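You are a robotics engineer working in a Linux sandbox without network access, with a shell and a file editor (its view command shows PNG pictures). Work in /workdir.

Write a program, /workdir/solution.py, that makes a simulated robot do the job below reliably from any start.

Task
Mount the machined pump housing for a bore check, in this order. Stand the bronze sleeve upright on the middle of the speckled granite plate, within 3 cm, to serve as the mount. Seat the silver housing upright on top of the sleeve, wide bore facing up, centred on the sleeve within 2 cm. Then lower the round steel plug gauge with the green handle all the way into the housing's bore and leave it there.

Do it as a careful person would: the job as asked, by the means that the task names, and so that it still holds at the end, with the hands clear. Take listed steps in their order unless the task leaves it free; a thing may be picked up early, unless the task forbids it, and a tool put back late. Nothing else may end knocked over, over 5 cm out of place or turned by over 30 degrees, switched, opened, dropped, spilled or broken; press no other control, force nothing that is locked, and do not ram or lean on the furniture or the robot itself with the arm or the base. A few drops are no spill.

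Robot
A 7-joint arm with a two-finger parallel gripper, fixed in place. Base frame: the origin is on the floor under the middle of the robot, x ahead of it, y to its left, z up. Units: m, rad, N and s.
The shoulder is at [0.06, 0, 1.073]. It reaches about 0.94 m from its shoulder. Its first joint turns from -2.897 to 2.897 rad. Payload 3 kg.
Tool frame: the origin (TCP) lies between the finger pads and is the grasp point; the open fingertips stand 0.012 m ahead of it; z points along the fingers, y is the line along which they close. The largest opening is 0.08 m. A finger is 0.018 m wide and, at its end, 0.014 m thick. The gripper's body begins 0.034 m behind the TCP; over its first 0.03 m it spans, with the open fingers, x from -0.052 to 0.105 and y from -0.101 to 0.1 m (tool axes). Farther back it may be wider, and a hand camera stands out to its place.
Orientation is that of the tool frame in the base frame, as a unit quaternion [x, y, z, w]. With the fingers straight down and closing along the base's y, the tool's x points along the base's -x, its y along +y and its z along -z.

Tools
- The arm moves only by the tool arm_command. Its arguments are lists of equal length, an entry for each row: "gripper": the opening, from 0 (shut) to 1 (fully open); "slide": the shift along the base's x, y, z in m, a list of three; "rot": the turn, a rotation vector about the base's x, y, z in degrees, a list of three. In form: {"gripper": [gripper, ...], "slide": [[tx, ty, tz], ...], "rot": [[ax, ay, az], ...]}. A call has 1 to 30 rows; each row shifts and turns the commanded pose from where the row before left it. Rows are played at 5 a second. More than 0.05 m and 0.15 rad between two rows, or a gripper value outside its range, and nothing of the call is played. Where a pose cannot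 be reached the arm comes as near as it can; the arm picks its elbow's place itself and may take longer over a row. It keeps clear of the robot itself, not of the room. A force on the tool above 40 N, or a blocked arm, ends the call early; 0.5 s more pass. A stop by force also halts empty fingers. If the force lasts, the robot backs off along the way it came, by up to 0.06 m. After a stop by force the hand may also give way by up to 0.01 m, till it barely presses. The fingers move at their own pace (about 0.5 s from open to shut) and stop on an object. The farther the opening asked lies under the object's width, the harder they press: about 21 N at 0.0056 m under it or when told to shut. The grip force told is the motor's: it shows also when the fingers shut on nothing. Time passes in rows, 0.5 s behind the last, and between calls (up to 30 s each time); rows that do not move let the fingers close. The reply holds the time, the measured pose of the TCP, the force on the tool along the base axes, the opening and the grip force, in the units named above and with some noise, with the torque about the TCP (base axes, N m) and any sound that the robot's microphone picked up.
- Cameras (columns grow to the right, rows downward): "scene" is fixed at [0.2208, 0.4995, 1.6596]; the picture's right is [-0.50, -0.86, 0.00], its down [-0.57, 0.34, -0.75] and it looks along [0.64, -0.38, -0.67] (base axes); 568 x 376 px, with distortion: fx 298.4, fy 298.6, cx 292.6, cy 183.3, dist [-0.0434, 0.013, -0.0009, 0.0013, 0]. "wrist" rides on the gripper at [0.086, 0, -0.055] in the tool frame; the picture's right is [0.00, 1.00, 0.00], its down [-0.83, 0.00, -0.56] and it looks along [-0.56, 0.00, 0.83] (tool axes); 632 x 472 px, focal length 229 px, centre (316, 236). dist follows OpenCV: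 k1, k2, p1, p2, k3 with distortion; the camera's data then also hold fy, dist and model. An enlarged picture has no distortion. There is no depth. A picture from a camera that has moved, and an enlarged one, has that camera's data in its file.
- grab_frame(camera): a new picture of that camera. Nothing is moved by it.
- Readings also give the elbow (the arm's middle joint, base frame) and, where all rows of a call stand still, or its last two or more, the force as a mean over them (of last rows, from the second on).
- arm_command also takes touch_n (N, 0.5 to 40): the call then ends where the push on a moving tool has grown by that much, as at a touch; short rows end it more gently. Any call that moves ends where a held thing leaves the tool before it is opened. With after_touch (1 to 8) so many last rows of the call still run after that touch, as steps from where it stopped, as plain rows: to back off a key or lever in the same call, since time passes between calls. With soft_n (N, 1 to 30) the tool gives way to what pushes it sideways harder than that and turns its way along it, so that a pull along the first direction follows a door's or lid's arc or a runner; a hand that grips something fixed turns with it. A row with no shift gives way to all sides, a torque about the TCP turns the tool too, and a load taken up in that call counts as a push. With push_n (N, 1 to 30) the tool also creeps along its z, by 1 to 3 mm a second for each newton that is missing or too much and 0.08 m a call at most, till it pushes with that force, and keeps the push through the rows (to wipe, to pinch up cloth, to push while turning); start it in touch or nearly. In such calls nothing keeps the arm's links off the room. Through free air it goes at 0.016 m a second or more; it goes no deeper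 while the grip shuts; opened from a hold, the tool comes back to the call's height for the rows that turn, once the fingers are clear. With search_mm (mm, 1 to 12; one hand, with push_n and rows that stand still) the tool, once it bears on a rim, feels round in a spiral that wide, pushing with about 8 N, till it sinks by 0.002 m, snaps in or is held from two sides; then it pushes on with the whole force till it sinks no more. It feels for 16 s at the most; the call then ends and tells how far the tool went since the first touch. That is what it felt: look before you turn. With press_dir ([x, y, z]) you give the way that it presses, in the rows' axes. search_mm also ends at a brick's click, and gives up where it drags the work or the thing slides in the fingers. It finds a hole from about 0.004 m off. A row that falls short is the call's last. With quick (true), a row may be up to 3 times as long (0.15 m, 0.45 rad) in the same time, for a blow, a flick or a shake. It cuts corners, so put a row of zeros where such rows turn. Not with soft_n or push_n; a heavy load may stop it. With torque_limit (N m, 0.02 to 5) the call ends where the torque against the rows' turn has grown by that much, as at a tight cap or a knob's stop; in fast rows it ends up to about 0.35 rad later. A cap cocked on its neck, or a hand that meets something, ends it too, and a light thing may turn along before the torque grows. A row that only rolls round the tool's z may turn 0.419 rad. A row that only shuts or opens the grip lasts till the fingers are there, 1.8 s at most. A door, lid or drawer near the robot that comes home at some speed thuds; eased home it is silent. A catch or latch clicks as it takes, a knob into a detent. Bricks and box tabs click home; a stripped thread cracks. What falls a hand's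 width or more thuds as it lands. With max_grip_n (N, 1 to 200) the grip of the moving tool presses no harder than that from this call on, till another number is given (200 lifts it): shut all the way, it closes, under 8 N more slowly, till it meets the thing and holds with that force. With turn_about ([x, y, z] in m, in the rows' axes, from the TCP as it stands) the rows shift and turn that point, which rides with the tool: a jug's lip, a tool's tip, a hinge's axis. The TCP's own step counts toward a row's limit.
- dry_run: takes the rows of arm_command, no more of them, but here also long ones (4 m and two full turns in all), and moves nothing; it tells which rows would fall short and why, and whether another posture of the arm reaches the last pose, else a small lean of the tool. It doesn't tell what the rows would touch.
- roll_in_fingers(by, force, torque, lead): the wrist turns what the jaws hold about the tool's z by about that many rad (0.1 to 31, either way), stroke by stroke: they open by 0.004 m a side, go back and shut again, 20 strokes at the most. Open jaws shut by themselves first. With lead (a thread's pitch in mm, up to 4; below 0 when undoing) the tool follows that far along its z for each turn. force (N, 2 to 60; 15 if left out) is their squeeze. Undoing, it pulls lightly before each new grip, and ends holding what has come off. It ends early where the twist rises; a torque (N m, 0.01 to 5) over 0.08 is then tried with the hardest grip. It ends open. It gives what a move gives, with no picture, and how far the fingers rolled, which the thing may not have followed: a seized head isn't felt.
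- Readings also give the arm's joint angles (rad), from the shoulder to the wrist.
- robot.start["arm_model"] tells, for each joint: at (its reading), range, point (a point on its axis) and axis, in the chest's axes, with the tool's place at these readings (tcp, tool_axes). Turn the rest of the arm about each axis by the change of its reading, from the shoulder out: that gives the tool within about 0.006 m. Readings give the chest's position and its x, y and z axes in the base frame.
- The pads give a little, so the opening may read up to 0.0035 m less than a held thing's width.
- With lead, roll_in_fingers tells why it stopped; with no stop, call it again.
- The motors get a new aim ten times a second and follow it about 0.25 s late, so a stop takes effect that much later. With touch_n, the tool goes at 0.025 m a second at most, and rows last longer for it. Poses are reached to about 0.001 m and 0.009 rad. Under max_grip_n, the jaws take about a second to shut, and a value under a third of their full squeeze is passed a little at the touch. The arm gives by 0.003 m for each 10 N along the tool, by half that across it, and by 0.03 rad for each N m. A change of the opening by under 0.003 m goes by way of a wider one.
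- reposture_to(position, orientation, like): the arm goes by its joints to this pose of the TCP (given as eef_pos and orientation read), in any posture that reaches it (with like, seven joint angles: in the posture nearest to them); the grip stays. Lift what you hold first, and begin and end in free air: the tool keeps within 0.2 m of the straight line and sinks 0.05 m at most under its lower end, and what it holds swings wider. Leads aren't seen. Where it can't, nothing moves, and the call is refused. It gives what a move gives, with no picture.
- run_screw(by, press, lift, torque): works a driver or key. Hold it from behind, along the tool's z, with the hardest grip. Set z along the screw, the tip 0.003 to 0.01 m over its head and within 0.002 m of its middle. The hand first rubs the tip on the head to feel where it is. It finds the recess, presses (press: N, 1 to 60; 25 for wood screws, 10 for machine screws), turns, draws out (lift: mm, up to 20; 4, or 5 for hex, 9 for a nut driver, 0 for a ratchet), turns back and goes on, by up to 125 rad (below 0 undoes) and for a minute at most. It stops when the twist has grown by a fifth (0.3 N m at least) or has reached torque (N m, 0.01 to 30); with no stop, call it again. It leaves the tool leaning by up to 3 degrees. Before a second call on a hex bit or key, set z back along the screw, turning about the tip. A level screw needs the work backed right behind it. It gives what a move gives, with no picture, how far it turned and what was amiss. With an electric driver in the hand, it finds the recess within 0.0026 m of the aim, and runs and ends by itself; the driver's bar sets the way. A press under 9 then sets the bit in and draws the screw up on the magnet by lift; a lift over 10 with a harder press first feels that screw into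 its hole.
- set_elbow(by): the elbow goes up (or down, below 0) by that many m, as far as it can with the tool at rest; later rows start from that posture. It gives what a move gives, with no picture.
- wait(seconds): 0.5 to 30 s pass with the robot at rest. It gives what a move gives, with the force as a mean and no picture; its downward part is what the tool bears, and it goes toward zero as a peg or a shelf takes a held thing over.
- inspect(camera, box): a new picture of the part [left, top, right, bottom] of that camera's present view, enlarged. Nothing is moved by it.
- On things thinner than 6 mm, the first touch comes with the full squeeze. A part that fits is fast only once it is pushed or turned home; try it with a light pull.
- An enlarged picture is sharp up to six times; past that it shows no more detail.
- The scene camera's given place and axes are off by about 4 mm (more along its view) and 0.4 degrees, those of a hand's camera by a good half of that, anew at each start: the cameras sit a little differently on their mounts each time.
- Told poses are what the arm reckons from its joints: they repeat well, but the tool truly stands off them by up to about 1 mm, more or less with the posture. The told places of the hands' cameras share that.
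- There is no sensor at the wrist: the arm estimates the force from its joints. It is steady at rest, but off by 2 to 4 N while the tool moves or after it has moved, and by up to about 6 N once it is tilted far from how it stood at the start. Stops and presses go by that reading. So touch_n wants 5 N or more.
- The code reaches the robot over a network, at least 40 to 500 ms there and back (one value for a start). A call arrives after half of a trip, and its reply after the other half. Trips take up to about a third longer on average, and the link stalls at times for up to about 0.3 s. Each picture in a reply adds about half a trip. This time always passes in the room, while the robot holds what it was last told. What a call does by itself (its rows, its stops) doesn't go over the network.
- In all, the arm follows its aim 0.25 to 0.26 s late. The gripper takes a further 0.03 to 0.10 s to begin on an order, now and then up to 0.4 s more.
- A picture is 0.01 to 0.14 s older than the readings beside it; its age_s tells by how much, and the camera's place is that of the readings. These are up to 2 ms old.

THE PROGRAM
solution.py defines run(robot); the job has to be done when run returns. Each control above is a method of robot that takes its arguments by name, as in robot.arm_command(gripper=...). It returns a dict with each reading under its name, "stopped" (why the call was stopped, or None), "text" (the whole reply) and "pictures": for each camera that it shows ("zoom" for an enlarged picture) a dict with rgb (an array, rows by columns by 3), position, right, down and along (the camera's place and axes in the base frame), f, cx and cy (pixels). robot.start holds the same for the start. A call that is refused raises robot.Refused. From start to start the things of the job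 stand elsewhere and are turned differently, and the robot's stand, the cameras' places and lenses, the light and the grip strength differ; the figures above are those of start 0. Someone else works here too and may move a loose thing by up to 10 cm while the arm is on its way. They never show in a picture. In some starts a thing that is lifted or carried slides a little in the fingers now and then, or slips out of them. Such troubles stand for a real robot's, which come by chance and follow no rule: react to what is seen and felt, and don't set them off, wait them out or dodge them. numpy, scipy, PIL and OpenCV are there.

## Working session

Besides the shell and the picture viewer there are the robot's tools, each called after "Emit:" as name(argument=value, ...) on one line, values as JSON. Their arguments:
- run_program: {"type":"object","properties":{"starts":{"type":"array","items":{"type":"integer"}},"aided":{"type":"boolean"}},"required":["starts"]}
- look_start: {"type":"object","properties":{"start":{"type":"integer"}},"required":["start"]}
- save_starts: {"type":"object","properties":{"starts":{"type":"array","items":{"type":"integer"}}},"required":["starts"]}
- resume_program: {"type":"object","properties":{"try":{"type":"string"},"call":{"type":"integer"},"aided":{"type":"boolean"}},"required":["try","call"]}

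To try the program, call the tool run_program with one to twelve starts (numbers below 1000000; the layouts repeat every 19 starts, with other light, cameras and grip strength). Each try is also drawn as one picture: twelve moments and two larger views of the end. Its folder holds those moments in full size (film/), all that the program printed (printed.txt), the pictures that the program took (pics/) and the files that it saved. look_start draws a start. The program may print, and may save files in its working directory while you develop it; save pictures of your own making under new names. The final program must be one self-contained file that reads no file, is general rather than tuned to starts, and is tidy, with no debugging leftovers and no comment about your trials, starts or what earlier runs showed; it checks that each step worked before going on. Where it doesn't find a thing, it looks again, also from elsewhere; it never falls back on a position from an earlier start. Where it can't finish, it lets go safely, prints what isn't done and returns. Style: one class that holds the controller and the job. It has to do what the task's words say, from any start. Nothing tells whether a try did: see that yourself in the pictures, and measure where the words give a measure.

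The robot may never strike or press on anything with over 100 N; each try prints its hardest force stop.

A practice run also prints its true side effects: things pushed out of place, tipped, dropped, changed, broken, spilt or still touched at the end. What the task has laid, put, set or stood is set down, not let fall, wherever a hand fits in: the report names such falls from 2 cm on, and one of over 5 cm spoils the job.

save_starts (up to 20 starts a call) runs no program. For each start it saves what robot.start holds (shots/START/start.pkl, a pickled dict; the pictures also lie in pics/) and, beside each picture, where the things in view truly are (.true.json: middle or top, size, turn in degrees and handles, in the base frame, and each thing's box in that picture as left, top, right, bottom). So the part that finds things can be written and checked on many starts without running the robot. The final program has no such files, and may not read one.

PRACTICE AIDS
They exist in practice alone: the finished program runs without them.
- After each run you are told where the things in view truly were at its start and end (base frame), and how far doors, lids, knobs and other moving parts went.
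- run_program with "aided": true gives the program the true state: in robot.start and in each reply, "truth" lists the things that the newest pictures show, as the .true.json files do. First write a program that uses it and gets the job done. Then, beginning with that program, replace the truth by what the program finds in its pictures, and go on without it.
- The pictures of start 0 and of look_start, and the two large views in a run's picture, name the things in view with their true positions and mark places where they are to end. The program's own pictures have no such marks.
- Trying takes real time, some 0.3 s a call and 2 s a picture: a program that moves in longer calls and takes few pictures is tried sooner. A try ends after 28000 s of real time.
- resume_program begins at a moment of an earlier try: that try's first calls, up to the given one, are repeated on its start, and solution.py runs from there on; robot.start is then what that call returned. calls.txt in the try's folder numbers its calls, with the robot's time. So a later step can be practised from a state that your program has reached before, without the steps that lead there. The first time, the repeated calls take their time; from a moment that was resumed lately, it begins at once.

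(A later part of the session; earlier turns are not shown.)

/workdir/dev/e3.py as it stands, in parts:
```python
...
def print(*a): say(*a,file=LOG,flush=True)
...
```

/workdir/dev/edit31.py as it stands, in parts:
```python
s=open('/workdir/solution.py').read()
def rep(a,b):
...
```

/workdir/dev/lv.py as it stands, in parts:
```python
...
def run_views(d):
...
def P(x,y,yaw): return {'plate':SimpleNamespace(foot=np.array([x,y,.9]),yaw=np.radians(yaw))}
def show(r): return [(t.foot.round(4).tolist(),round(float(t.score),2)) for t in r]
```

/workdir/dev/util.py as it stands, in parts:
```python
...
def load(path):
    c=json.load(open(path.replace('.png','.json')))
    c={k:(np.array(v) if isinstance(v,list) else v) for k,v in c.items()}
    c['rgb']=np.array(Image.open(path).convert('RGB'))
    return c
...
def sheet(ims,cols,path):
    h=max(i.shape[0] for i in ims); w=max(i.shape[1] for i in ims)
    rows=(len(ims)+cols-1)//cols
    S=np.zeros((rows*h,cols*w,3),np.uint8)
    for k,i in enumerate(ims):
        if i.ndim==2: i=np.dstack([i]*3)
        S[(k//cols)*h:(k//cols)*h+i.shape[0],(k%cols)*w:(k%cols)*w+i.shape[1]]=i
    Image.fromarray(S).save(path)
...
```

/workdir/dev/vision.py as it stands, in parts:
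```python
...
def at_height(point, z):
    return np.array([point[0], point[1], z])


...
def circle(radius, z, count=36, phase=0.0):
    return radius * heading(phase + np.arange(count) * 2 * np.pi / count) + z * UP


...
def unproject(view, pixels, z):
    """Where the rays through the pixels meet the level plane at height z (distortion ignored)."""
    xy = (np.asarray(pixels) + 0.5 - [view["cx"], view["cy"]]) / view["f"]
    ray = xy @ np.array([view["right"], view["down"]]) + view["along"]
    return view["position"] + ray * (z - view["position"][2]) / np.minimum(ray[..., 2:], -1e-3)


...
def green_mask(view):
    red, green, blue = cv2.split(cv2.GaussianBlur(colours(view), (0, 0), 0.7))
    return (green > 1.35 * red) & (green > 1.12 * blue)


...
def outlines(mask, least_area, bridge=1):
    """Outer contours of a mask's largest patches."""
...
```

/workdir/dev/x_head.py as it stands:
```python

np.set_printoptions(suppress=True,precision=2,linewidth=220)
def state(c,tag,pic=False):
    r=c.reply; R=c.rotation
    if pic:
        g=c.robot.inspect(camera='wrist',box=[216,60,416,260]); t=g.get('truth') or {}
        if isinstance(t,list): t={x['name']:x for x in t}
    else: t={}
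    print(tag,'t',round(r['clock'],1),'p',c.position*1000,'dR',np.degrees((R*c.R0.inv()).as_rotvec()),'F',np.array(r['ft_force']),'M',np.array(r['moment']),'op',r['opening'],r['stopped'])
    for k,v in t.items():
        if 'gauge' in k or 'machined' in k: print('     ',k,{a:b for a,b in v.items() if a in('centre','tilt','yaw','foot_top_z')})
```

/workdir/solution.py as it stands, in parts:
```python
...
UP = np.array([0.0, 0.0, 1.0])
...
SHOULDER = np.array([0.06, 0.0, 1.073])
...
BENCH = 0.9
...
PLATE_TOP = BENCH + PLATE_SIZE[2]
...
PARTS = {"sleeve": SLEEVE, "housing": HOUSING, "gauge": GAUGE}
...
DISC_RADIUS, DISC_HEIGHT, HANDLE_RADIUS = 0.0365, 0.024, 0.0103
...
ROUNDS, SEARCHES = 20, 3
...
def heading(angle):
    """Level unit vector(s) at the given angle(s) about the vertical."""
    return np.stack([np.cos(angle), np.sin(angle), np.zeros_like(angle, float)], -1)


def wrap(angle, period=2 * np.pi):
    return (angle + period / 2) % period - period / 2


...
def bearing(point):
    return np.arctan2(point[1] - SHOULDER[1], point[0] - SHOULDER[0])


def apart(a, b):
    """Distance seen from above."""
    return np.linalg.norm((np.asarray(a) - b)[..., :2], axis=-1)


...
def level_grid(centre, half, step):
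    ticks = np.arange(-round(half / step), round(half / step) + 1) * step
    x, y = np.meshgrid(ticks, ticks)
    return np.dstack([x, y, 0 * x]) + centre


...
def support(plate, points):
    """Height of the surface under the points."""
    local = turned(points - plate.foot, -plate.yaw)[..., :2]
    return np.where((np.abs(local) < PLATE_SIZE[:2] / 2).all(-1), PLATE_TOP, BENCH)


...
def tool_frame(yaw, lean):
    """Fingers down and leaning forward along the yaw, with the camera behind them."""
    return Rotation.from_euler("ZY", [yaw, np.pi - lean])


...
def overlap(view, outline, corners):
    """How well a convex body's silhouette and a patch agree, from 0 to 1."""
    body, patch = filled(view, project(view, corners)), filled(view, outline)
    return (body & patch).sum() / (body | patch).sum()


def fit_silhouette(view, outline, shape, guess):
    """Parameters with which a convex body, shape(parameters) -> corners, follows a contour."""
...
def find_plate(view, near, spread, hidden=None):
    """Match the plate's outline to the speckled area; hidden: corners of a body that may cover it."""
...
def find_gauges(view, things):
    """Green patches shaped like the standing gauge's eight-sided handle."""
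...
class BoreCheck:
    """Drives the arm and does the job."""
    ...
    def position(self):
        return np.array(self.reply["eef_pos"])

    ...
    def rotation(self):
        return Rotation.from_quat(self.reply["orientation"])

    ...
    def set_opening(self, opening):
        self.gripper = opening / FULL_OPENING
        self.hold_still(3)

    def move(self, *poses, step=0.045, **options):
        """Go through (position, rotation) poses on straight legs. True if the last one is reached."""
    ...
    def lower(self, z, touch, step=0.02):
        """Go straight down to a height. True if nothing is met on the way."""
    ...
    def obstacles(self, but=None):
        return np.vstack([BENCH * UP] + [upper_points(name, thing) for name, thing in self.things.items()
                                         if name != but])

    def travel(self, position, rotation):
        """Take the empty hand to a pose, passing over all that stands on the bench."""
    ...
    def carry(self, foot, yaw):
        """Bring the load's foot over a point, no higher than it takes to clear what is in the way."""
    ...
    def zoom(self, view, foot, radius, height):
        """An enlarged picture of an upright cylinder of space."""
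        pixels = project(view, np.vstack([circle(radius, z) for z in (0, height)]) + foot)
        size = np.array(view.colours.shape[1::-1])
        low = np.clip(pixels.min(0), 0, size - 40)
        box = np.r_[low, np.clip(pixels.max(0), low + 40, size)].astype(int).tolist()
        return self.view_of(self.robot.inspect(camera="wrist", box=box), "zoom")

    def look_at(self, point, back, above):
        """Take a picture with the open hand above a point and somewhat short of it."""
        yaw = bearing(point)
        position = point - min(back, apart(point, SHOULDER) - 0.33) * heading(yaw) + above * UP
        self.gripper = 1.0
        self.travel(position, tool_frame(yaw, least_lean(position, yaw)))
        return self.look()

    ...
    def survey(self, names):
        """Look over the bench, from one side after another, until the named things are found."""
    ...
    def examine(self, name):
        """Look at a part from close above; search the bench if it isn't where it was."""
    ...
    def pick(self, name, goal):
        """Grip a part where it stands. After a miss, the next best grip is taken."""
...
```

View /tmp/a.png

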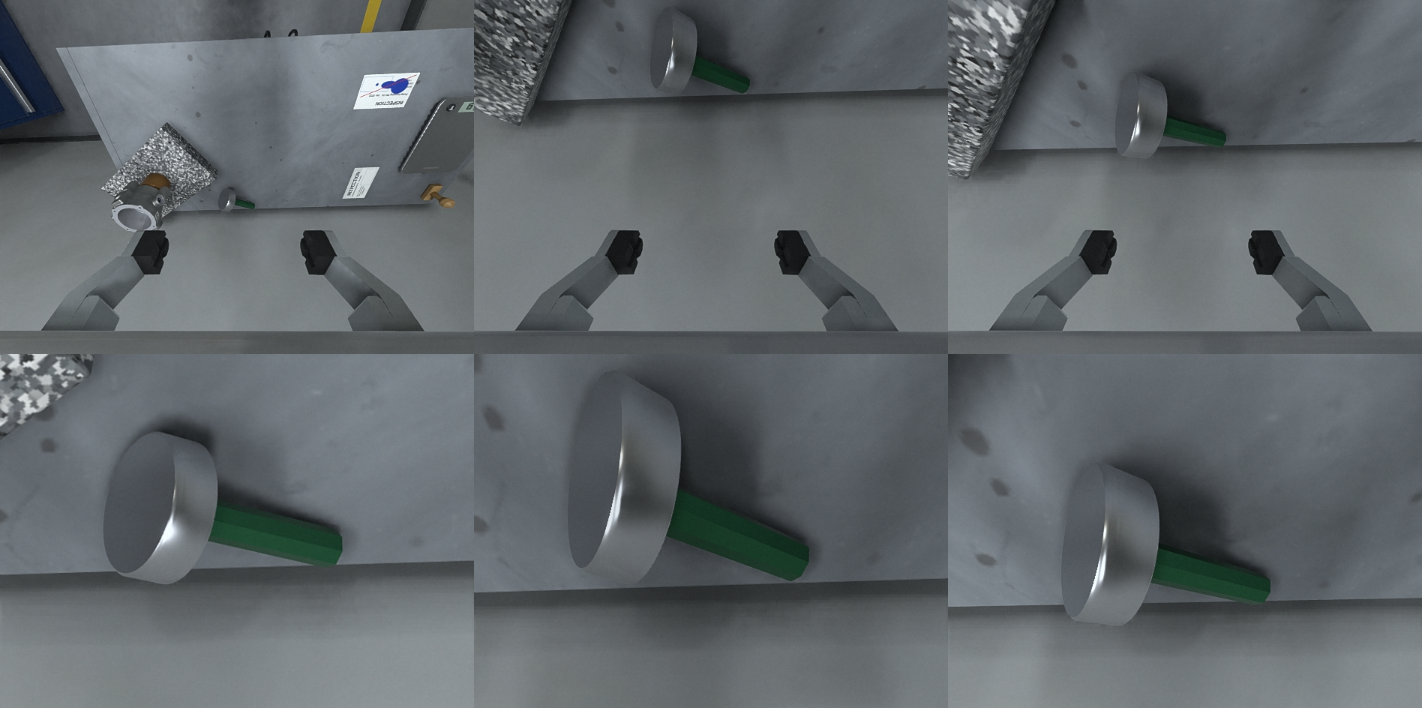

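```bash
cd /workdir/dev && cat > fallen.py <<'E'
from lv import *
FALLEN_TILT=np.radians(105)
def fallen_handle(tip, yaw, length):
    handle = np.vstack([circle(0.98*HANDLE_RADIUS, z, 16) for z in (0, -length)])
    return Rotation.from_euler("ZY", [yaw, FALLEN_TILT]).apply(handle) + tip + HANDLE_RADIUS * UP
def find_fallen(view, things):
    for outline in outlines(green_mask(view), 40):
        for z in (BENCH, PLATE_TOP):
            points = unproject(view, outline, z + 0.02)
            along = np.linalg.svd(points - points.mean(0), full_matrices=False)[2][0]
            for way in (along, -along):
                x, y, _ = points[(points @ way).argmax()]
                fit = fit_silhouette(view, outline, lambda p: fallen_handle(at_height(p, z), *p[2:]), [x, y, np.arctan2(way[1], way[0]), 0.08])
                tip = at_height(fit, z)
                if support(things["plate"], tip) == z:
                    yield SimpleNamespace(foot=tip, yaw=fit[2], length=fit[3], score=overlap(view, outline, fallen_handle(tip, *fit[2:])))
def sh(r): return [(t.foot.round(4).tolist(),round(float(np.degrees(t.yaw))),round(float(t.length),3),round(float(t.score),3)) for t in r]
if __name__=='__main__':
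    V=run_views('034_start106'); th=P(.8,.361,82)
    for n,v in V.items():
        print(n,v.cam,sh(find_fallen(v,th)),show(find_gauges(v,th)))
    V=run_views('030_start216'); th=P(.716,.346,-22)
    for n in (2,5,57,58,62,76,77,79,80,84,119,120):
        v=V[n]; print(n,v.cam,sh(find_fallen(v,th)),show(find_gauges(v,th)))
E
python fallen.py
```

```text
83 wrist [([0.7037, 0.5958, 0.9], -69, 0.067, 0.518), ([0.6921, 0.666, 0.9], 101, 0.071, 0.933)] [([0.6239, 0.575, 0.9], 0.15)]
84 zoom [([0.6893, 0.6717, 0.9], -51, -0.69, 0.359), ([0.6918, 0.667, 0.9], 102, 0.074, 0.923)] [([0.6253, 0.5773, 0.9], 0.16)]
87 wrist [([0.7177, 0.5961, 0.9], -62, 0.074, 0.915), ([0.6921, 0.6674, 0.9], 101, 0.08, 0.965)] [([0.6473, 0.5846, 0.9], 0.14)]
88 zoom [([0.691, 0.6723, 0.9], -61, -1.68, 0.357), ([0.6927, 0.6676, 0.9], 101, 0.081, 0.954)] [([0.6473, 0.585, 0.9], 0.14)]
90 wrist [([0.7213, 0.6001, 0.9], -54, 0.071, 0.908), ([0.692, 0.6668, 0.9], 101, 0.079, 0.954)] [([0.6303, 0.5518, 0.9], 0.12)]
91 zoom [([0.7208, 0.5995, 0.9], -55, 0.071, 0.905), ([0.692, 0.6668, 0.9], 101, 0.079, 0.94)] [([0.6305, 0.5516, 0.9], 0.13)]
92 wrist [([0.7212, 0.5998, 0.9], -54, 0.071, 0.911), ([0.692, 0.6667, 0.9], 101, 0.079, 0.958)] [([0.6303, 0.5514, 0.9], 0.12)]
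2 wrist [([0.2799, 0.6074, 0.9], -90, 0.077, 0.901), ([0.2789, 0.6929, 0.9], 91, 0.257, 0.271)] [([0.2807, 0.6015, 0.9], 0.86)]
5 zoom [([0.2809, 0.6053, 0.9], -87, 0.079, 0.843), ([0.2761, 0.6925, 0.9], 93, 0.101, 0.853)] [([0.2805, 0.603, 0.9], 0.96)]
57 wrist [([0.2818, 0.6011, 0.9], -106, 0.081, 0.794), ([0.3165, 0.6832, 0.9], 66, 0.098, 0.772)] [([0.2807, 0.6013, 0.9], 0.91)]
58 zoom [([-1.5443, -1.4429, 0.9], -2128, 2787220453.458, 0.0), ([0.3089, 0.6885, 0.9], 73, 0.104, 0.741)] [([0.2812, 0.6022, 0.9], 0.94)]
62 wrist [([0.3189, 0.7365, 0.9], 87, 3.098, 0.087), ([0.2831, 0.6032, 0.9], -126, 6323630893.02, 0.406)] [([0.281, 0.6012, 0.9], 0.96)]
76 wrist [([0.4937, 0.5972, 0.9], 18, 0.862, 0.203), ([0.3897, 0.556, 0.9], -156, 366263.797, 0.21)] [([0.3857, 0.5543, 0.9], 0.93)]
77 zoom [([0.4927, 0.5978, 0.9], 20, 0.935, 0.415), ([0.3889, 0.5564, 0.9], -157, 286939.003, 0.46)] [([0.386, 0.5547, 0.9], 0.93)]
79 wrist [([0.3868, 0.5537, 0.9], -115, 0.082, 0.784), ([0.4255, 0.6368, 0.9], 65, 0.102, 0.778)] [([0.3855, 0.5538, 0.9], 0.93)]
80 zoom [([0.3851, 0.5498, 0.9], -117, 0.088, 0.745), ([0.4354, 0.63, 0.9], 56, 0.102, 0.731)] [([0.3859, 0.5544, 0.9], 0.94)]
84 wrist [([0.4424, 0.6831, 0.9], 79, 4.275, 0.085), ([0.3879, 0.556, 0.9], -130, 1.337, 0.414)] [([0.3859, 0.5536, 0.9], 0.96)]
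119 wrist [([0.1262, 0.0138, 0.9], 570, 59248.375, 0.117), ([0.1089, 0.0011, 0.9], -149, 0.814, 0.133)] [([0.9784, 0.5115, 0.9], 0.35)]
120 zoom [([-24.3612, 0.5364, 0.9], -426, 7.777, 0.0), ([0.8841, 0.4573, 0.9], -150, 0.291, 0.47), ([0.833, 0.4222, 0.95], -151, 0.201, 0.576)] [([0.9825, 0.514, 0.9], 0.32)]
```

```bash
cd /workdir && cat > dev/x_lay.py <<'E'

def truth(c,tag):
    g=c.robot.grab_frame(camera='wrist'); t=[x for x in g['truth'] if 'gauge' in x['name']]
    r=c.reply
    print(tag,'p',(c.position*1000).round(),'F',np.array(r['ft_force']),'M',np.array(r['moment']),'op',r['opening'],r['stopped'] and r['stopped'][:60],[(x['centre'],x['tilt']) for x in t])
def lay(c,h):
    """tip the standing gauge over toward heading h with shut fingers"""
    g=c.examine('gauge'); d=heading(h); a=bearing(g.foot)
    yaw=h+np.pi*round(wrap(a-h)/np.pi)
    p=g.foot-0.03*d+0.112*UP
    R=tool_frame(yaw,0)
    c.gripper=0; c.travel(p+0.05*UP,R); c.move((p,R))
    path=[]
    for th in np.radians(np.arange(0,76,15)):
        path.append((g.foot+0.037*d+(0.112*np.sin(th)-0.055*np.cos(th))*d+(0.112*np.cos(th)+0.055*np.sin(th)-0.005)*UP,R))
    c.move(*path,step=0.008); c.move((c.position+0.05*UP,R)); c.gripper=1.0
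    return g.foot+0.09*d
E
cat dev/sol_v033.py dev/x_head.py dev/x_lay.py > solution.py && cat >> solution.py <<'E'

def run(robot):
    c=BoreCheck(robot); c.R0=c.rotation
    c.survey(['plate',*PARTS])
    g=c.things['gauge']; pts=c.obstacles(but='gauge')
    hs=np.radians(np.arange(0,360,10))
    free=[h for h in hs if min(apart(g.foot+s*heading(h),pts).min() for s in (-.04,.08,.16))>0.06 and 0.42<apart(g.foot+.15*heading(h),SHOULDER)<0.76]
    h=free[int(robot.start['pictures']['wrist']['rgb'].sum())%len(free)]
    print('h',np.degrees(h),'bearing',np.degrees(bearing(g.foot)))
    p=lay(c,h)
    for back,above,q in ((.1,.41,p),(.035,.235,p),(.035,.235,p+0.06*heading(h))):
        v=c.look_at(q,back,above); c.zoom(v,q,0.075,0.135)
    truth(c,'laid')
E
```

```text
(no output)
```

Emit:
run_program(starts=[0,1,2,3], aided=true)

```text
start 0: the program ran to its end; ended at 28 s after 22 calls; force stops 0; side effects: none; picture: runs/035_start0/film.png
truly, at the start (base frame, m): bronze sleeve middle [0.512, -0.065, 0.927], turned 178.0 degrees; granite surface plate middle [0.793, -0.259, 0.925], turned -119.0 degrees; machined pump housing middle [0.841, 0.024, 0.944], turned -73.0 degrees; plug gauge middle [0.698, 0.247, 0.962], turned -26.0 degrees; No 2 housing's bore top [0.843, 0.026, 0.934], turned -49.0 degrees
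truly, at the end (base frame, m): bronze sleeve middle [0.512, -0.065, 0.927], turned 178.0 degrees; granite surface plate middle [0.793, -0.259, 0.925], turned -119.0 degrees; machined pump housing middle [0.841, 0.024, 0.944], turned -73.0 degrees; plug gauge middle [0.727, 0.097, 0.962], turned -12.0 degrees; blotted card middle [0.6, 0.3, 0.9], its own corners [[0.562, 0.363, 0.9], [0.562, 0.236, 0.9], [0.638, 0.236, 0.9], [0.638, 0.363, 0.9]], 100% lying open; inspection card middle [0.834, 0.3, 0.901], turned 180.0 degrees; parts scale tare button middle [0.593, 0.425, 0.919], slid to -0.0 (shut 0.0, open 0.002); parts scale middle [0.679, 0.48, 0.909], turned -90.0 degrees
truly, parts that move: parts scale tare button slides from 0 (shut) to 2 (open) mm: -0 at the start, -0 to -0 on the way, -0 at the end
h 280.0 bearing 21.112065004397014
laid p [ 688.   94. 1136.] F [-0.6 -0.3 -0.2] M [0.   0.13 0.22] op 0.0801 None [([0.727, 0.097, 0.962], 0)]

start 1: the program crashed; ended at 15 s after 9 calls; force stops 0; side effects: none; picture: runs/035_start1/film.png
truly, at the start (base frame, m): bronze sleeve middle [0.525, -0.072, 0.927], turned -50.0 degrees; granite surface plate middle [0.773, -0.197, 0.925], turned 92.0 degrees; machined pump housing middle [0.893, 0.146, 0.944], turned -65.0 degrees; plug gauge middle [0.641, 0.186, 0.962], turned 169.0 degrees; No 2 housing's bore top [0.895, 0.148, 0.934], turned -41.0 degrees; blotted card middle [0.6, 0.3, 0.9], its own corners [[0.562, 0.363, 0.9], [0.562, 0.237, 0.9], [0.638, 0.236, 0.9], [0.638, 0.363, 0.9]], 100% lying open
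truly, at the end (base frame, m): bronze sleeve middle [0.525, -0.072, 0.927], turned -50.0 degrees; granite surface plate middle [0.773, -0.197, 0.925], turned 92.0 degrees; machined pump housing middle [0.893, 0.146, 0.944], turned -65.0 degrees; plug gauge middle [0.641, 0.186, 0.962], turned 169.0 degrees
Traceback (most recent call last):
  File "solution.py", line 886, in run
    c.survey(['plate',*PARTS])
    ~~~~~~~~^^^^^^^^^^^^^^^^^^
  File "solution.py", line 572, in survey
    view = self.look_at(middle, 0.1, 0.41)
  File "solution.py", line 549, in look_at
    self.travel(position, tool_frame(yaw, least_lean(position, yaw)))
    ~~~~~~~~~~~^^^^^^^^^^^^^^^^^^^^^^^^^^^^^^^^^^^^^^^^^^^^^^^^^^^^^^
  File "solution.py", line 483, in travel
    self.unwind(bearing(position))
    ~~~~~~~~~~~^^^^^^^^^^^^^^^^^^^
  File "solution.py", line 490, in unwind
    self.reply = self.robot.reposture_to(
                 ~~~~~~~~~~~~~~~~~~~~~~~^
Refused: it found no way there; nothing moved

start 2: the program ran to its end; ended at 29 s after 22 calls; force stops 0; side effects: none; picture: runs/035_start2/film.png
truly, at the start (base frame, m): bronze sleeve middle [0.441, 0.398, 0.927], turned -48.0 degrees; granite surface plate middle [0.672, 0.257, 0.925], turned 22.0 degrees; machined pump housing middle [0.583, 0.575, 0.944], turned -54.0 degrees; plug gauge middle [0.361, 0.658, 0.962], turned 116.0 degrees; No 2 housing's bore top [0.585, 0.578, 0.934], turned -30.0 degrees; blotted card middle [0.177, 0.601, 0.9], its own corners [[0.105, 0.619, 0.9], [0.195, 0.529, 0.9], [0.249, 0.583, 0.9], [0.159, 0.673, 0.9]], 100% lying open; parts scale tare button middle [0.101, 0.732, 0.919], slid to -0.0 (shut 0.0, open 0.002); parts scale middle [0.123, 0.832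, 0.909], turned -45.0 degrees
truly, at the end (base frame, m): bronze sleeve middle [0.441, 0.398, 0.927], turned -48.0 degrees; granite surface plate middle [0.672, 0.257, 0.925], turned 22.0 degrees; machined pump housing middle [0.583, 0.575, 0.944], turned -54.0 degrees; plug gauge middle [0.399, 0.607, 0.962], turned 120.0 degrees; No 2 housing's bore top [0.585, 0.578, 0.934], turned -30.0 degrees; parts scale tare button middle [0.101, 0.732, 0.919], slid to -0.0 (shut 0.0, open 0.002); blotted card middle [0.177, 0.601, 0.9], its own corners [[0.105, 0.619, 0.9], [0.195, 0.529, 0.9], [0.249, 0.583, 0.9], [0.159, 0.673, 0.9]], 100% lying open; parts scale middle [0.123, 0.832, 0.909], turned -45.0 degrees; inspection card middle [0.36, 0.814, 0.901], turned -135.0 degrees; rubber stamp middle [0.211, 1.019, 0.939], turned -135.0 degrees
truly, parts that move: parts scale tare button slides from 0 (shut) to 2 (open) mm: -0 at the start, -0 to -0 on the way, -0 at the end
h 150.0 bearing 65.45009519195766
laid p [ 222.  698. 1135.] F [-0.9  0.5  0.3] M [ 0.07 -0.27 -0.2 ] op 0.0801 None [([0.399, 0.607, 0.962], 0)]

start 3: the program ran to its end; ended at 41 s after 29 calls; force stops 0; side effects: none; picture: runs/035_start3/film.png
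truly, at the start (base frame, m): bronze sleeve middle [0.249, 0.356, 0.927], turned -179.0 degrees; granite surface plate middle [0.629, 0.12, 0.925], turned -51.0 degrees; machined pump housing middle [0.59, 0.477, 0.944], turned 8.0 degrees; plug gauge middle [0.43, 0.389, 0.962], turned -73.0 degrees; No 2 housing's bore top [0.588, 0.479, 0.934], turned 32.0 degrees; blotted card middle [0.141, 0.566, 0.9], its own corners [[0.07, 0.584, 0.9], [0.159, 0.494, 0.9], [0.213, 0.548, 0.9], [0.123, 0.637, 0.9]], 100% lying open
truly, at the end (base frame, m): bronze sleeve middle [0.249, 0.356, 0.927], turned -179.0 degrees; granite surface plate middle [0.629, 0.12, 0.925], turned -51.0 degrees; machined pump housing middle [0.59, 0.477, 0.944], turned 8.0 degrees; plug gauge middle [0.301, 0.466, 0.962], turned -58.0 degrees; No 2 housing's bore top [0.588, 0.479, 0.934], turned 32.0 degrees; blotted card middle [0.141, 0.566, 0.9], its own corners [[0.07, 0.584, 0.9], [0.159, 0.494, 0.9], [0.213, 0.548, 0.9], [0.123, 0.637, 0.9]], 100% lying open; inspection card middle [0.287, 0.711, 0.901], turned -135.0 degrees; parts scale tare button middle [0.028, 0.629, 0.919], slid to -0.0 (shut 0.0, open 0.002); parts scale middle [0.05, 0.729, 0.909], turned -45.0 degrees
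truly, parts that move: parts scale tare button slides from 0 (shut) to 2 (open) mm: -0 at the start, -0 to -0 on the way, -0 at the end
h 150.0 bearing 46.28739109902025
laid p [ 283.  432. 1134.] F [ 1.6 -1.1  2.5] M [0.13 0.13 0.14] op 0.0796 None [([0.301, 0.466, 0.962], 0)]
```

```bash
cd /workdir && cp dev/sol_v033.py solution.py; cat runs/035_start1/calls.txt | tr '\n' ';'; cd dev; cat > t1.py <<'E'
from lv import *
V=run_views('035_start1')
ims=[]
for n,v in V.items():
    print(n,v.cam,v.tcp.round(3))
    if v.cam=='wrist':
        m=unproject(v,np.array([316,236.]),.9); g=find_plate(v,v.tcp*[1,1,0]+0.1*heading(bearing(v.tcp))+.9*UP,0.5); p=g and find_plate(v,g.foot,0.05); print(g,p)
        ims.append(v.rgb)
sheet(ims,2,'/tmp/a.png')
E
python t1.py
```

```text
1 2.6 s arm_command;2 2.8 s grab_frame;3 4.8 s arm_command;4 5.0 s grab_frame;5 7.7 s arm_command;6 7.9 s grab_frame;7 13.4 s arm_command;8 15.2 s arm_command;2 wrist [0.377 0.387 1.31 ]
None None
4 wrist [0.345 0.348 1.309]
None None
7 wrist [0.152 0.491 1.311]
None None
```

View /tmp/a.png

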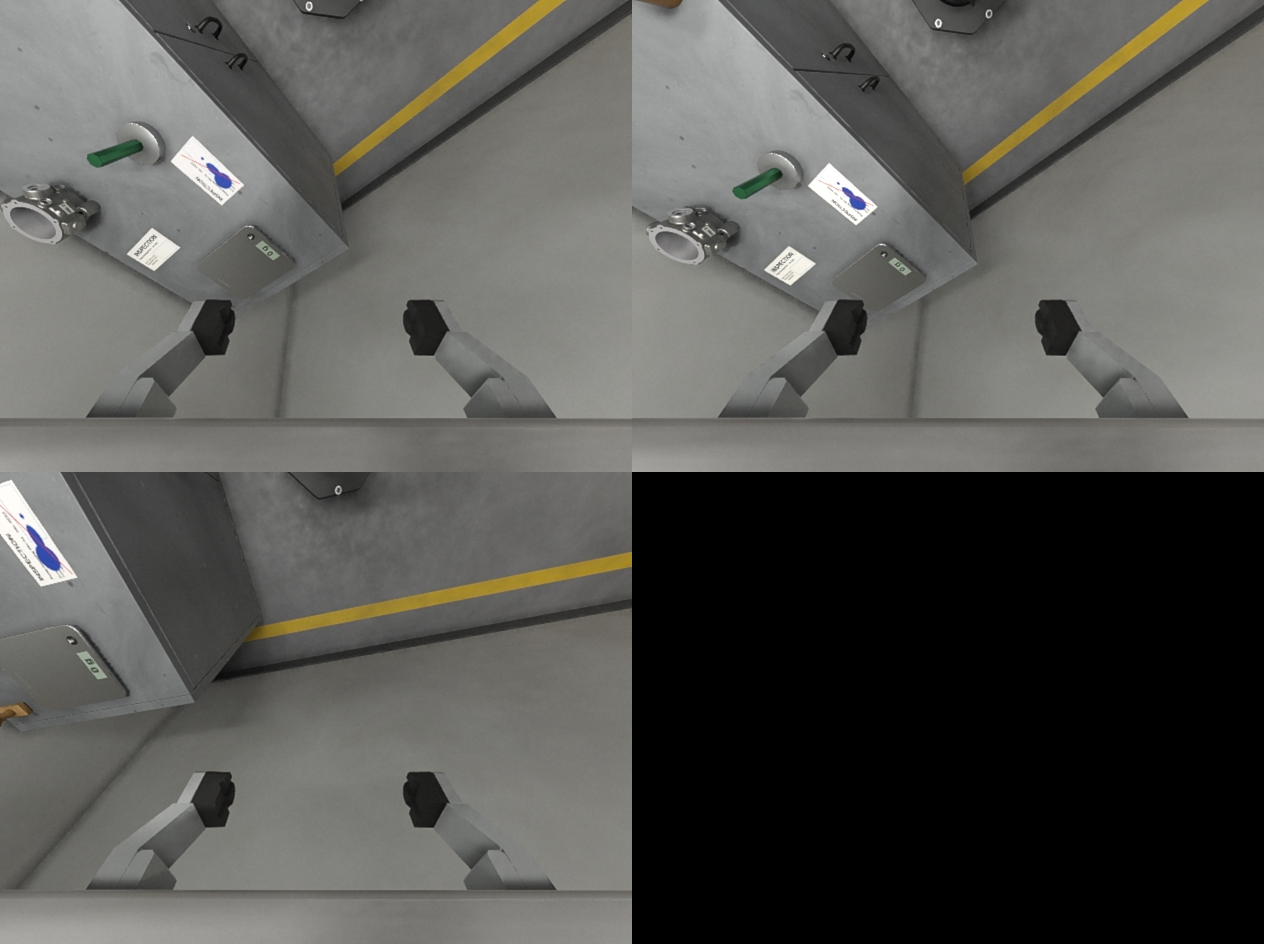

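```bash
cd /workdir/dev && ls ../shots | wc -l; cat > t2.py <<'E'
from lv import *
import pickle,json
for d in sorted(glob.glob('/workdir/shots/*'),key=lambda s:int(s.split('/')[-1]))[:40]:
    st=pickle.load(open(d+'/start.pkl','rb')); p=st['pictures']['scene']
    pos,al=np.array(p['position']),np.array(p['along']); q=pos+al*(0.9-pos[2])/al[2]
    T={}
    for f in glob.glob(d+'/pics/*.true.json'):
        t=json.load(open(f)); t=t if isinstance(t,list) else t.get('things',t)
        for x in t:
            if 'centre' in x: T[x['name']]=x['centre']
    b=lambda x: round(float(np.degrees(bearing(x))))
    print(d.split('/')[-1],'tcp',b(st['eef_pos']),'cam',pos.round(2),'look',b(q),{k.split()[-1]:b(v) for k,v in T.items() if k.split()[-1] in('plate','sleeve','housing','gauge')})
E
python t2.py
```

```text
19
0 tcp -1 cam [0.22 0.5  1.66] look 4 {'sleeve': -8, 'plate': -19, 'housing': 2, 'gauge': 21}
1 tcp 51 cam [ 0.05 -0.65  1.5 ] look 55 {'sleeve': -9, 'plate': -15, 'housing': 10, 'gauge': 18}
2 tcp 76 cam [0.22 0.5  1.66] look 51 {'sleeve': 46, 'plate': 23, 'housing': 48, 'gauge': 65}
3 tcp 59 cam [ 0.22 -0.5   1.66] look 132 {'sleeve': 62, 'plate': 12, 'housing': 42, 'gauge': 46}
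4 tcp 58 cam [0.22 0.65 1.5 ] look 31 {'sleeve': 40, 'plate': 27, 'housing': 53, 'gauge': 65}
5 tcp 96 cam [ 0.4  -0.65  1.66] look 66 {'sleeve': 52, 'plate': 25, 'housing': 46, 'gauge': 61}
6 tcp 93 cam [0.4  0.65 1.66] look 85 {'sleeve': 48, 'plate': 22, 'housing': 52, 'gauge': 67}
7 tcp 93 cam [0.4  0.65 1.66] look 77 {'sleeve': 61, 'plate': 28, 'housing': 56, 'gauge': 70}
8 tcp 74 cam [0.4  0.65 1.5 ] look 68 {'sleeve': 41, 'plate': 34, 'housing': 61, 'gauge': 72}
9 tcp 58 cam [0.4 0.5 1.5] look 60 {'sleeve': 44, 'plate': 19, 'housing': 49, 'gauge': 66}
10 tcp 32 cam [0.05 0.65 1.5 ] look -9 {'sleeve': 35, 'plate': 14, 'housing': 54, 'gauge': 42}
11 tcp 29 cam [0.22 0.65 1.5 ] look 38 {'sleeve': 47, 'plate': 26, 'housing': 59, 'gauge': 47}
12 tcp -11 cam [0.22 0.5  1.5 ] look 24 {'sleeve': 36, 'plate': 16, 'housing': 42, 'gauge': 58}
13 tcp 66 cam [ 0.22 -0.5   1.66] look 64 {'sleeve': 66, 'plate': 22, 'housing': 49, 'gauge': 67}
14 tcp 87 cam [0.4  0.65 1.66] look 79 {'sleeve': 35, 'plate': 22, 'housing': 59, 'gauge': 65}
15 tcp 15 cam [ 0.05 -0.5   1.66] look 86 {'sleeve': 46, 'plate': 22, 'housing': 64, 'gauge': 61}
16 tcp 114 cam [0.05 0.5  1.66] look 64 {'sleeve': 81, 'plate': 45, 'housing': 61, 'gauge': 83}
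17 tcp 3 cam [0.05 0.65 1.66] look 31 {'sleeve': 39, 'plate': 19, 'housing': 46, 'gauge': 50}
18 tcp 68 cam [ 0.05 -0.65  1.66] look -11 {'sleeve': 37, 'plate': 27, 'housing': 50, 'gauge': 61}
```

```bash
cd /workdir && cat dev/sol_v033.py dev/x_head.py > solution.py && cat >> solution.py <<'E'

def run(robot):
    c=BoreCheck(robot); c.R0=c.rotation
    print([k for k in c.reply], c.reply['joint angles'] if 'joint angles' in c.reply else None)
    for b in (1.0,1.4,1.6,1.75,1.9,1.0,0,-0.8,-1.2,-1.5,-1.8):
        p=at_height(SHOULDER,1.31)+0.45*heading(b)
        ok=c.move((p,tool_frame(b,0)))
        print(b,ok,c.position.round(3),c.reply['stopped'],np.round(c.reply.get('joint angles',0),2), '' if ok else c.reply['text'][:330])
        if not ok and b<0: break
E
```

```text
(no output)
```

Emit:
run_program(starts=[1,11], aided=true)

```text
start 1: the program ran to its end; ended at 24 s after 11 calls; force stops 0; side effects: none; picture: runs/036_start1/film.png
truly, at the start (base frame, m): bronze sleeve middle [0.525, -0.072, 0.927], turned -50.0 degrees; granite surface plate middle [0.773, -0.197, 0.925], turned 92.0 degrees; machined pump housing middle [0.893, 0.146, 0.944], turned -65.0 degrees; plug gauge middle [0.641, 0.186, 0.962], turned 169.0 degrees; No 2 housing's bore top [0.895, 0.148, 0.934], turned -41.0 degrees; blotted card middle [0.6, 0.3, 0.9], its own corners [[0.562, 0.363, 0.9], [0.562, 0.237, 0.9], [0.638, 0.236, 0.9], [0.638, 0.363, 0.9]], 100% lying open
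truly, at the end (base frame, m): bronze sleeve middle [0.525, -0.072, 0.927], turned -50.0 degrees; granite surface plate middle [0.773, -0.197, 0.925], turned 92.0 degrees; machined pump housing middle [0.893, 0.146, 0.944], turned -65.0 degrees; plug gauge middle [0.641, 0.186, 0.962], turned 169.0 degrees
['stopped', 'text', 'clock', 'eef_pos', 'orientation', 'ft_force', 'moment', 'opening', 'finger_force', 'joint angles', 'elbow', 'chest position', 'chest axes', 'truth', 'pictures', 'arm_model'] [-0.024, -0.895, 0.661, 2.442, 0.501, 1.489, 0.384]
1.0 True [0.3  0.38 1.31] None [ 0.1  -0.41  0.67  1.77  0.26  1.7  -0.23] 
1.4 True [0.14 0.44 1.31] None [ 0.28 -0.5   0.8   1.76  0.35  1.73 -0.32] 
1.6 True [0.05 0.45 1.31] None [ 1.56 -0.29  0.03  1.77  0.01  1.67 -0.  ] 
1.75 True [-0.02  0.44  1.31] None [ 2.65 -0.41 -0.68  1.77 -0.26  1.7   0.23] 
1.9 False [-0.02  0.44  1.31] None [ 2.65 -0.41 -0.68  1.76 -0.26  1.7   0.23] clock: 10.1
eef_pos: [-0.0207, 0.4429, 1.3106]
orientation: [0.768, -0.641, -0.002, -0.002]
ft_force: [1.0, -0.1, -0.9]
moment: [0.12, 0.12, -0.14]
opening: 0.08
finger_force: 0.1
joint angles: [2.649, -0.412, -0.675, 1.765, -0.257, 1.696, 0.232]
elbow: [0.144, 0.0138, 1.3879]
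out of reach, approached as far as the arm can: row 
1.0 True [0.3  0.38 1.31] None [ 2.17 -0.52 -0.83  1.75 -0.37  1.74  0.34] 
0 True [0.51 0.   1.31] None [ 1.59 -0.83 -0.91  1.72 -0.68  1.93  0.6 ] 
-0.8 True [ 0.37 -0.32  1.31] None [ 1.02 -1.05 -0.86  1.69 -0.87  2.1   0.76] 
-1.2 True [ 0.22 -0.42  1.31] None [ 0.73 -1.14 -0.82  1.66 -0.95  2.2   0.82] 
-1.5 True [ 0.09 -0.45  1.31] None [ 0.5  -1.22 -0.77  1.66 -1.02  2.26  0.87] 
-1.8 True [-0.04 -0.44  1.31] None [ 0.27 -1.28 -0.73  1.64 -1.08  2.34  0.92]

start 11: the program ran to its end; ended at 25 s after 11 calls; force stops 0; side effects: none; picture: runs/036_start11/film.png
truly, at the start (base frame, m): bronze sleeve middle [0.393, 0.354, 0.927], turned -81.0 degrees; granite surface plate middle [0.8, 0.361, 0.925], turned 82.0 degrees; machined pump housing middle [0.462, 0.667, 0.944], turned 58.0 degrees; plug gauge middle [0.527, 0.494, 0.962], turned 154.0 degrees; No 2 housing's bore top [0.46, 0.668, 0.934], turned 82.0 degrees
truly, at the end (base frame, m): bronze sleeve middle [0.393, 0.354, 0.927], turned -81.0 degrees; granite surface plate middle [0.8, 0.361, 0.925], turned 82.0 degrees; machined pump housing middle [0.462, 0.667, 0.944], turned 58.0 degrees; plug gauge middle [0.527, 0.494, 0.962], turned 154.0 degrees; No 2 housing's bore top [0.46, 0.668, 0.934], turned 82.0 degrees
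['stopped', 'text', 'clock', 'eef_pos', 'orientation', 'ft_force', 'moment', 'opening', 'finger_force', 'joint angles', 'elbow', 'chest position', 'chest axes', 'truth', 'pictures', 'arm_model'] [0.449, -0.48, 0.04, 2.278, 0.019, 1.344, 0.48]
1.0 True [0.3  0.38 1.31] None [ 0.74 -0.3   0.21  1.77  0.06  1.66 -0.05] 
1.4 True [0.14 0.44 1.31] None [ 0.89 -0.32  0.4   1.77  0.13  1.68 -0.12] 
1.6 True [0.05 0.45 1.31] None [ 0.97 -0.35  0.49  1.77  0.16  1.68 -0.14] 
1.75 True [-0.02  0.44  1.31] None [ 1.64 -0.3   0.09  1.77  0.02  1.66 -0.02] 
1.9 False [-0.04  0.44  1.31] None [ 2.63 -0.39 -0.63  1.77 -0.23  1.69  0.21] clock: 10.5
eef_pos: [-0.0415, 0.4373, 1.3107]
orientation: [0.782, -0.623, -0.001, -0.002]
ft_force: [-1.8, -0.6, 1.6]
moment: [0.35, 0.0, -0.04]
opening: 0.0801
finger_force: 0.0
joint angles: [2.627, -0.394, -0.627, 1.77, -0.232, 1.691, 0.211]
elbow: [0.1359, 0.013, 1.3899]
out of reach, approached as far as the arm can: row 
1.0 True [0.3  0.38 1.31] None [ 2.14 -0.51 -0.82  1.76 -0.36  1.74  0.32] 
0 True [0.51 0.   1.31] None [ 1.58 -0.81 -0.92  1.71 -0.66  1.92  0.59] 
-0.8 True [ 0.37 -0.32  1.31] None [ 1.01 -1.04 -0.86  1.69 -0.86  2.09  0.75] 
-1.2 True [ 0.22 -0.42  1.31] None [ 0.71 -1.14 -0.82  1.67 -0.95  2.18  0.82] 
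-1.5 True [ 0.09 -0.45  1.31] None [ 0.49 -1.2  -0.78  1.66 -1.    2.25  0.86] 
-1.8 True [-0.04 -0.44  1.31] None [ 0.26 -1.27 -0.74  1.65 -1.07  2.32  0.9 ]
```

```bash
cd /workdir && cp dev/sol_v033.py solution.py && cat > dev/ed.py <<'E'
class Ed:
    def __init__(s,p='/workdir/solution.py'): s.p=p; s.s=open(p).read()
    def rep(s,a,b):
        assert s.s.count(a)==1,(s.s.count(a),a)
        s.s=s.s.replace(a,b)
    def between(s,a,b,new):
        i=s.s.index(a); j=s.s.index(b,i); s.s=s.s[:i]+new+s.s[j:]
    def save(s): open(s.p,'w').write(s.s)
E
cd dev && python - <<'E'
from ed import Ed
e=Ed()
e.between("        for swing, distance in ((0, 0.5)","            view = self.look_at(middle, 0.1, 0.41)",
'''        inward = -np.copysign(1, ahead)
        for swing, distance in SEARCH_PATTERN:
            if self.things:
                ahead = np.mean([bearing(thing.foot) for thing in self.things.values()])
            direction = np.clip(ahead + inward * swing, -FREE_BEARING, FREE_BEARING)
            middle = at_height(SHOULDER, BENCH) + (distance + 0.1) * heading(direction)
''')
e.rep("FULL_OPENING = 0.08\n","FREE_BEARING = 1.4\nFULL_OPENING = 0.08\n")
e.rep("ROUNDS, SEARCHES = 20, 3\n","SEARCH_PATTERN = ((0, 0.5), (0, 0.45), (0.5, 0.5), (1, 0.45), (0, 0.65), (-0.5, 0.5), (-1, 0.45), (0, 0.35))\nROUNDS, SEARCHES = 20, 3\n")
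e.save()
E
cd .. && cp solution.py dev/sol_v037.py && cat > dev/x_lay.py <<'E'

def truth(c,tag):
    g=c.robot.grab_frame(camera='wrist'); t=[x for x in g['truth'] if 'gauge' in x['name']]
    r=c.reply
    print(tag,'p',(c.position*1000).round(),'F',np.array(r['ft_force']),'M',np.array(r['moment']),'op',r['opening'],r['stopped'] and r['stopped'][:60],[(x['centre'],x['tilt']) for x in t])
def lay(c,place,rel,pitch=False):
    """lay the gauge at a place with its handle toward bearing+rel"""
    c.pick('gauge',place); a=bearing(place); h=a+rel; d=heading(h)
    yaw=h+np.pi/2+np.pi*round(wrap(a-h-np.pi/2)/np.pi)
    c.carry(place,yaw)
    c.move((at_height(c.position,1.1),c.rotation)); R=c.rotation
    if pitch:
        c.move((c.position,tool_frame(yaw,c.load.lean+0.8)),step=0.02); truth(c,'pitched')
        c.move((c.position,R)); truth(c,'back')
    Q=Rotation.from_rotvec(np.cross(UP,d)*np.radians(76))*R
    ok=c.move((at_height(place+0.05*d,1.06),Q),step=0.01); c.lower(1.0,8); truth(c,'rolled %s'%ok)
    c.load=None; c.set_opening(0.08)
    c.move((c.position-0.06*c.rotation.apply(UP),c.rotation),(at_height(c.position+0.06*d,1.15),c.rotation),(at_height(place,1.2),tool_frame(a,0)),step=0.02)
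    del c.things['gauge']
def free_place(c,rel):
    pts=c.obstacles(but='gauge'); best=None
    g=c.things['gauge'].foot
    for p in level_grid(g,0.12,0.02).reshape(-1,3):
        if not 0.53<apart(p,SHOULDER)<0.72: continue
        d=heading(bearing(p)+rel)
        s=min(apart(p+t*d,pts).min() for t in (-.03,.06,.15,.25))-0.3*apart(p,g)
        if best is None or s>best[0]: best=(s,p)
    return best[1]
E
cat dev/sol_v037.py dev/x_head.py dev/x_lay.py > solution.py && cat >> solution.py <<'E'

def run(robot):
    c=BoreCheck(robot); c.R0=c.rotation
    c.survey(['plate',*PARTS])
    k=round(np.degrees(bearing(c.position if 0 else robot.start['eef_pos'])))
    rel=np.radians({-1:90,51:135,59:-60,58:110,29:50}.get(k,100))
    p=free_place(c,rel); print(k,p,'h',np.degrees(bearing(p)+rel))
    lay(c,p,rel,pitch=k<0)
    for back,above,q in ((.1,.41,p),(.035,.235,p),(.035,.235,p+0.06*heading(bearing(p)+rel))):
        v=c.look_at(q,back,above); c.zoom(v,q,0.09,0.135)
    truth(c,'laid')
E
```

```text
(no output)
```

Emit:
run_program(starts=[0,1], aided=true)

```text
start 0: the program crashed; ended at 19 s after 15 calls; force stops 0; side effects: none; picture: runs/037_start0/film.png
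truly, at the start (base frame, m): bronze sleeve middle [0.512, -0.065, 0.927], turned 178.0 degrees; granite surface plate middle [0.793, -0.259, 0.925], turned -119.0 degrees; machined pump housing middle [0.841, 0.024, 0.944], turned -73.0 degrees; plug gauge middle [0.698, 0.247, 0.962], turned -26.0 degrees; No 2 housing's bore top [0.843, 0.026, 0.934], turned -49.0 degrees
truly, at the end (base frame, m): granite surface plate middle [0.793, -0.259, 0.925], turned -119.0 degrees; machined pump housing middle [0.841, 0.024, 0.944], turned -73.0 degrees; plug gauge middle [0.621, 0.326, 0.963], turned -31.0 degrees; parts scale tare button middle [0.593, 0.425, 0.919], slid to -0.0 (shut 0.0, open 0.002); blotted card middle [0.6, 0.3, 0.9], its own corners [[0.562, 0.363, 0.9], [0.562, 0.236, 0.9], [0.638, 0.236, 0.9], [0.638, 0.363, 0.9]], 100% lying open; parts scale middle [0.679, 0.48, 0.909], turned -90.0 degrees; inspection card middle [0.834, 0.3, 0.901], turned 180.0 degrees; rubber stamp middle [0.874, 0.55, 0.939], turned 180.0 degrees
truly, parts that move: parts scale tare button slides from 0 (shut) to 2 (open) mm: -0 at the start, -0 to -0 on the way, -0 at the end
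-1 [0.58 0.37 0.9 ] h 125.27059792043008
Traceback (most recent call last):
  File "solution.py", line 904, in run
    lay(c,p,rel,pitch=k<0)
    ~~~^^^^^^^^^^^^^^^^^^^
  File "solution.py", line 878, in lay
    c.carry(place,yaw)
    ~~~~~~~^^^^^^^^^^^
  File "solution.py", line 513, in carry
    if not self.move(*legs, step=0.02):
           ~~~~~~~~~^^^^^^^^^^^^^^^^^^
  File "solution.py", line 448, in move
    self.play(np.diff(positions, axis=0),
    ~~~~~~~~~^^^^^^^^^^^^^^^^^^^^^^^^^^^^
  File "solution.py", line 428, in play
    raise RuntimeError(f"the {name} slipped out of the fingers")
RuntimeError: the gauge slipped out of the fingers

start 1: the program ran to its end; ended at 49 s after 35 calls; force stops 0; side effects: none; picture: runs/037_start1/film.png
truly, at the start (base frame, m): bronze sleeve middle [0.525, -0.072, 0.927], turned -50.0 degrees; granite surface plate middle [0.773, -0.197, 0.925], turned 92.0 degrees; machined pump housing middle [0.893, 0.146, 0.944], turned -65.0 degrees; plug gauge middle [0.641, 0.186, 0.962], turned 169.0 degrees; No 2 housing's bore top [0.895, 0.148, 0.934], turned -41.0 degrees; blotted card middle [0.6, 0.3, 0.9], its own corners [[0.562, 0.363, 0.9], [0.562, 0.237, 0.9], [0.638, 0.236, 0.9], [0.638, 0.363, 0.9]], 100% lying open
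truly, at the end (base frame, m): bronze sleeve middle [0.525, -0.072, 0.927], turned -50.0 degrees; granite surface plate middle [0.773, -0.197, 0.925], turned 92.0 degrees; machined pump housing middle [0.893, 0.146, 0.944], turned -65.0 degrees; plug gauge middle [0.577, 0.301, 0.963], turned -123.0 degrees; No 2 housing's bore top [0.895, 0.148, 0.934], turned -41.0 degrees; blotted card middle [0.6, 0.301, 0.9], its own corners [[0.562, 0.365, 0.9], [0.561, 0.238, 0.9], [0.637, 0.237, 0.9], [0.638, 0.364, 0.9]], 100% lying open; parts scale tare button middle [0.639, 0.458, 0.919], slid to -0.0 (shut 0.0, open 0.002); parts scale middle [0.725, 0.513, 0.909], turned -90.0 degrees
truly, parts that move: parts scale tare button slides from 0 (shut) to 2 (open) mm: -0 at the start, -0 to -0 on the way, -0 at the end
51 [0.52 0.3  0.9 ] h 168.39581763535207
rolled True p [ 472.  314. 1001.] F [-2.2  1.  -8.6] M [ 0.52  0.76 -0.29] op 0.0202 None [([0.508, 0.308, 0.991], 75)]
laid p [ 436.  294. 1135.] F [ 0.7  1.1 -0.4] M [0.04 0.03 0.02] op 0.0796 None [([0.577, 0.301, 0.963], 0)]
```

```bash
cd /workdir && cat >> dev/x_lay.py <<'E'
def lay2(c,place,rel):
    c.pick('gauge',place); a=bearing(place); h=a+rel; d=heading(h)
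    c.carry(place,h)
    c.move((at_height(c.position,1.06),c.rotation))
    for lean in (-30,-60,-90):
        ok=c.move((c.position,tool_frame(h,np.radians(lean))),step=0.02); truth(c,'pitched %s %s'%(lean,ok))
    c.move((c.position,tool_frame(h,0))); truth(c,'back')
E
cat dev/sol_v037.py dev/x_head.py dev/x_lay.py > solution.py && cat >> solution.py <<'E'

def run(robot):
    c=BoreCheck(robot); c.R0=c.rotation
    c.survey(['plate',*PARTS])
    rel=np.radians(100)
    p=free_place(c,rel); print(p,'h',np.degrees(bearing(p)+rel))
    lay2(c,p,rel)
E
```

```text
(no output)
```

Emit:
run_program(starts=[1], aided=true)

```text
start 1: the program ran to its end; ended at 39 s after 28 calls; force stops 0; side effects: bore gauge is still touched; picture: runs/038_start1/film.png
truly, at the start (base frame, m): bronze sleeve middle [0.525, -0.072, 0.927], turned -50.0 degrees; granite surface plate middle [0.773, -0.197, 0.925], turned 92.0 degrees; machined pump housing middle [0.893, 0.146, 0.944], turned -65.0 degrees; plug gauge middle [0.641, 0.186, 0.962], turned 169.0 degrees; No 2 housing's bore top [0.895, 0.148, 0.934], turned -41.0 degrees; blotted card middle [0.6, 0.3, 0.9], its own corners [[0.562, 0.363, 0.9], [0.562, 0.237, 0.9], [0.638, 0.236, 0.9], [0.638, 0.363, 0.9]], 100% lying open
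truly, at the end (base frame, m): bronze sleeve middle [0.525, -0.072, 0.927], turned -50.0 degrees; granite surface plate middle [0.773, -0.197, 0.925], turned 92.0 degrees; machined pump housing middle [0.893, 0.146, 0.944], turned -65.0 degrees; plug gauge middle [0.506, 0.321, 1.022], turned -72.0 degrees; blotted card middle [0.6, 0.3, 0.9], its own corners [[0.562, 0.363, 0.9], [0.562, 0.237, 0.9], [0.638, 0.236, 0.9], [0.638, 0.363, 0.9]], 100% lying open; parts scale tare button middle [0.639, 0.458, 0.919], slid to -0.0 (shut 0.0, open 0.002); parts scale middle [0.725, 0.513, 0.909], turned -90.0 degrees; inspection card middle [0.88, 0.333, 0.901], turned -180.0 degrees
truly, parts that move: parts scale tare button slides from 0 (shut) to 2 (open) mm: -0 at the start, -0 to -0 on the way, -0 at the end
[0.52 0.3  0.9 ] h 133.39638272895868
pitched -30 True p [ 522.  304. 1060.] F [-0.6  0.2 -8.6] M [ 0.53  0.09 -0.23] op 0.0202 None [([0.534, 0.292, 1.027], 29)]
pitched -60 True p [ 522.  304. 1061.] F [-2.6  1.1 -9.7] M [ 0.52  0.03 -0.16] op 0.0202 None [([0.535, 0.292, 1.024], 31)]
pitched -90 True p [ 523.  302. 1060.] F [-1.7  1.9 -9.6] M [ 0.66  0.2  -0.2 ] op 0.0202 None [([0.535, 0.29, 1.019], 27)]
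back p [ 522.  302. 1060.] F [-0.3 -0.1 -9.4] M [-0.14 -0.39 -0.14] op 0.0202 None [([0.505, 0.321, 1.023], 30)]
```

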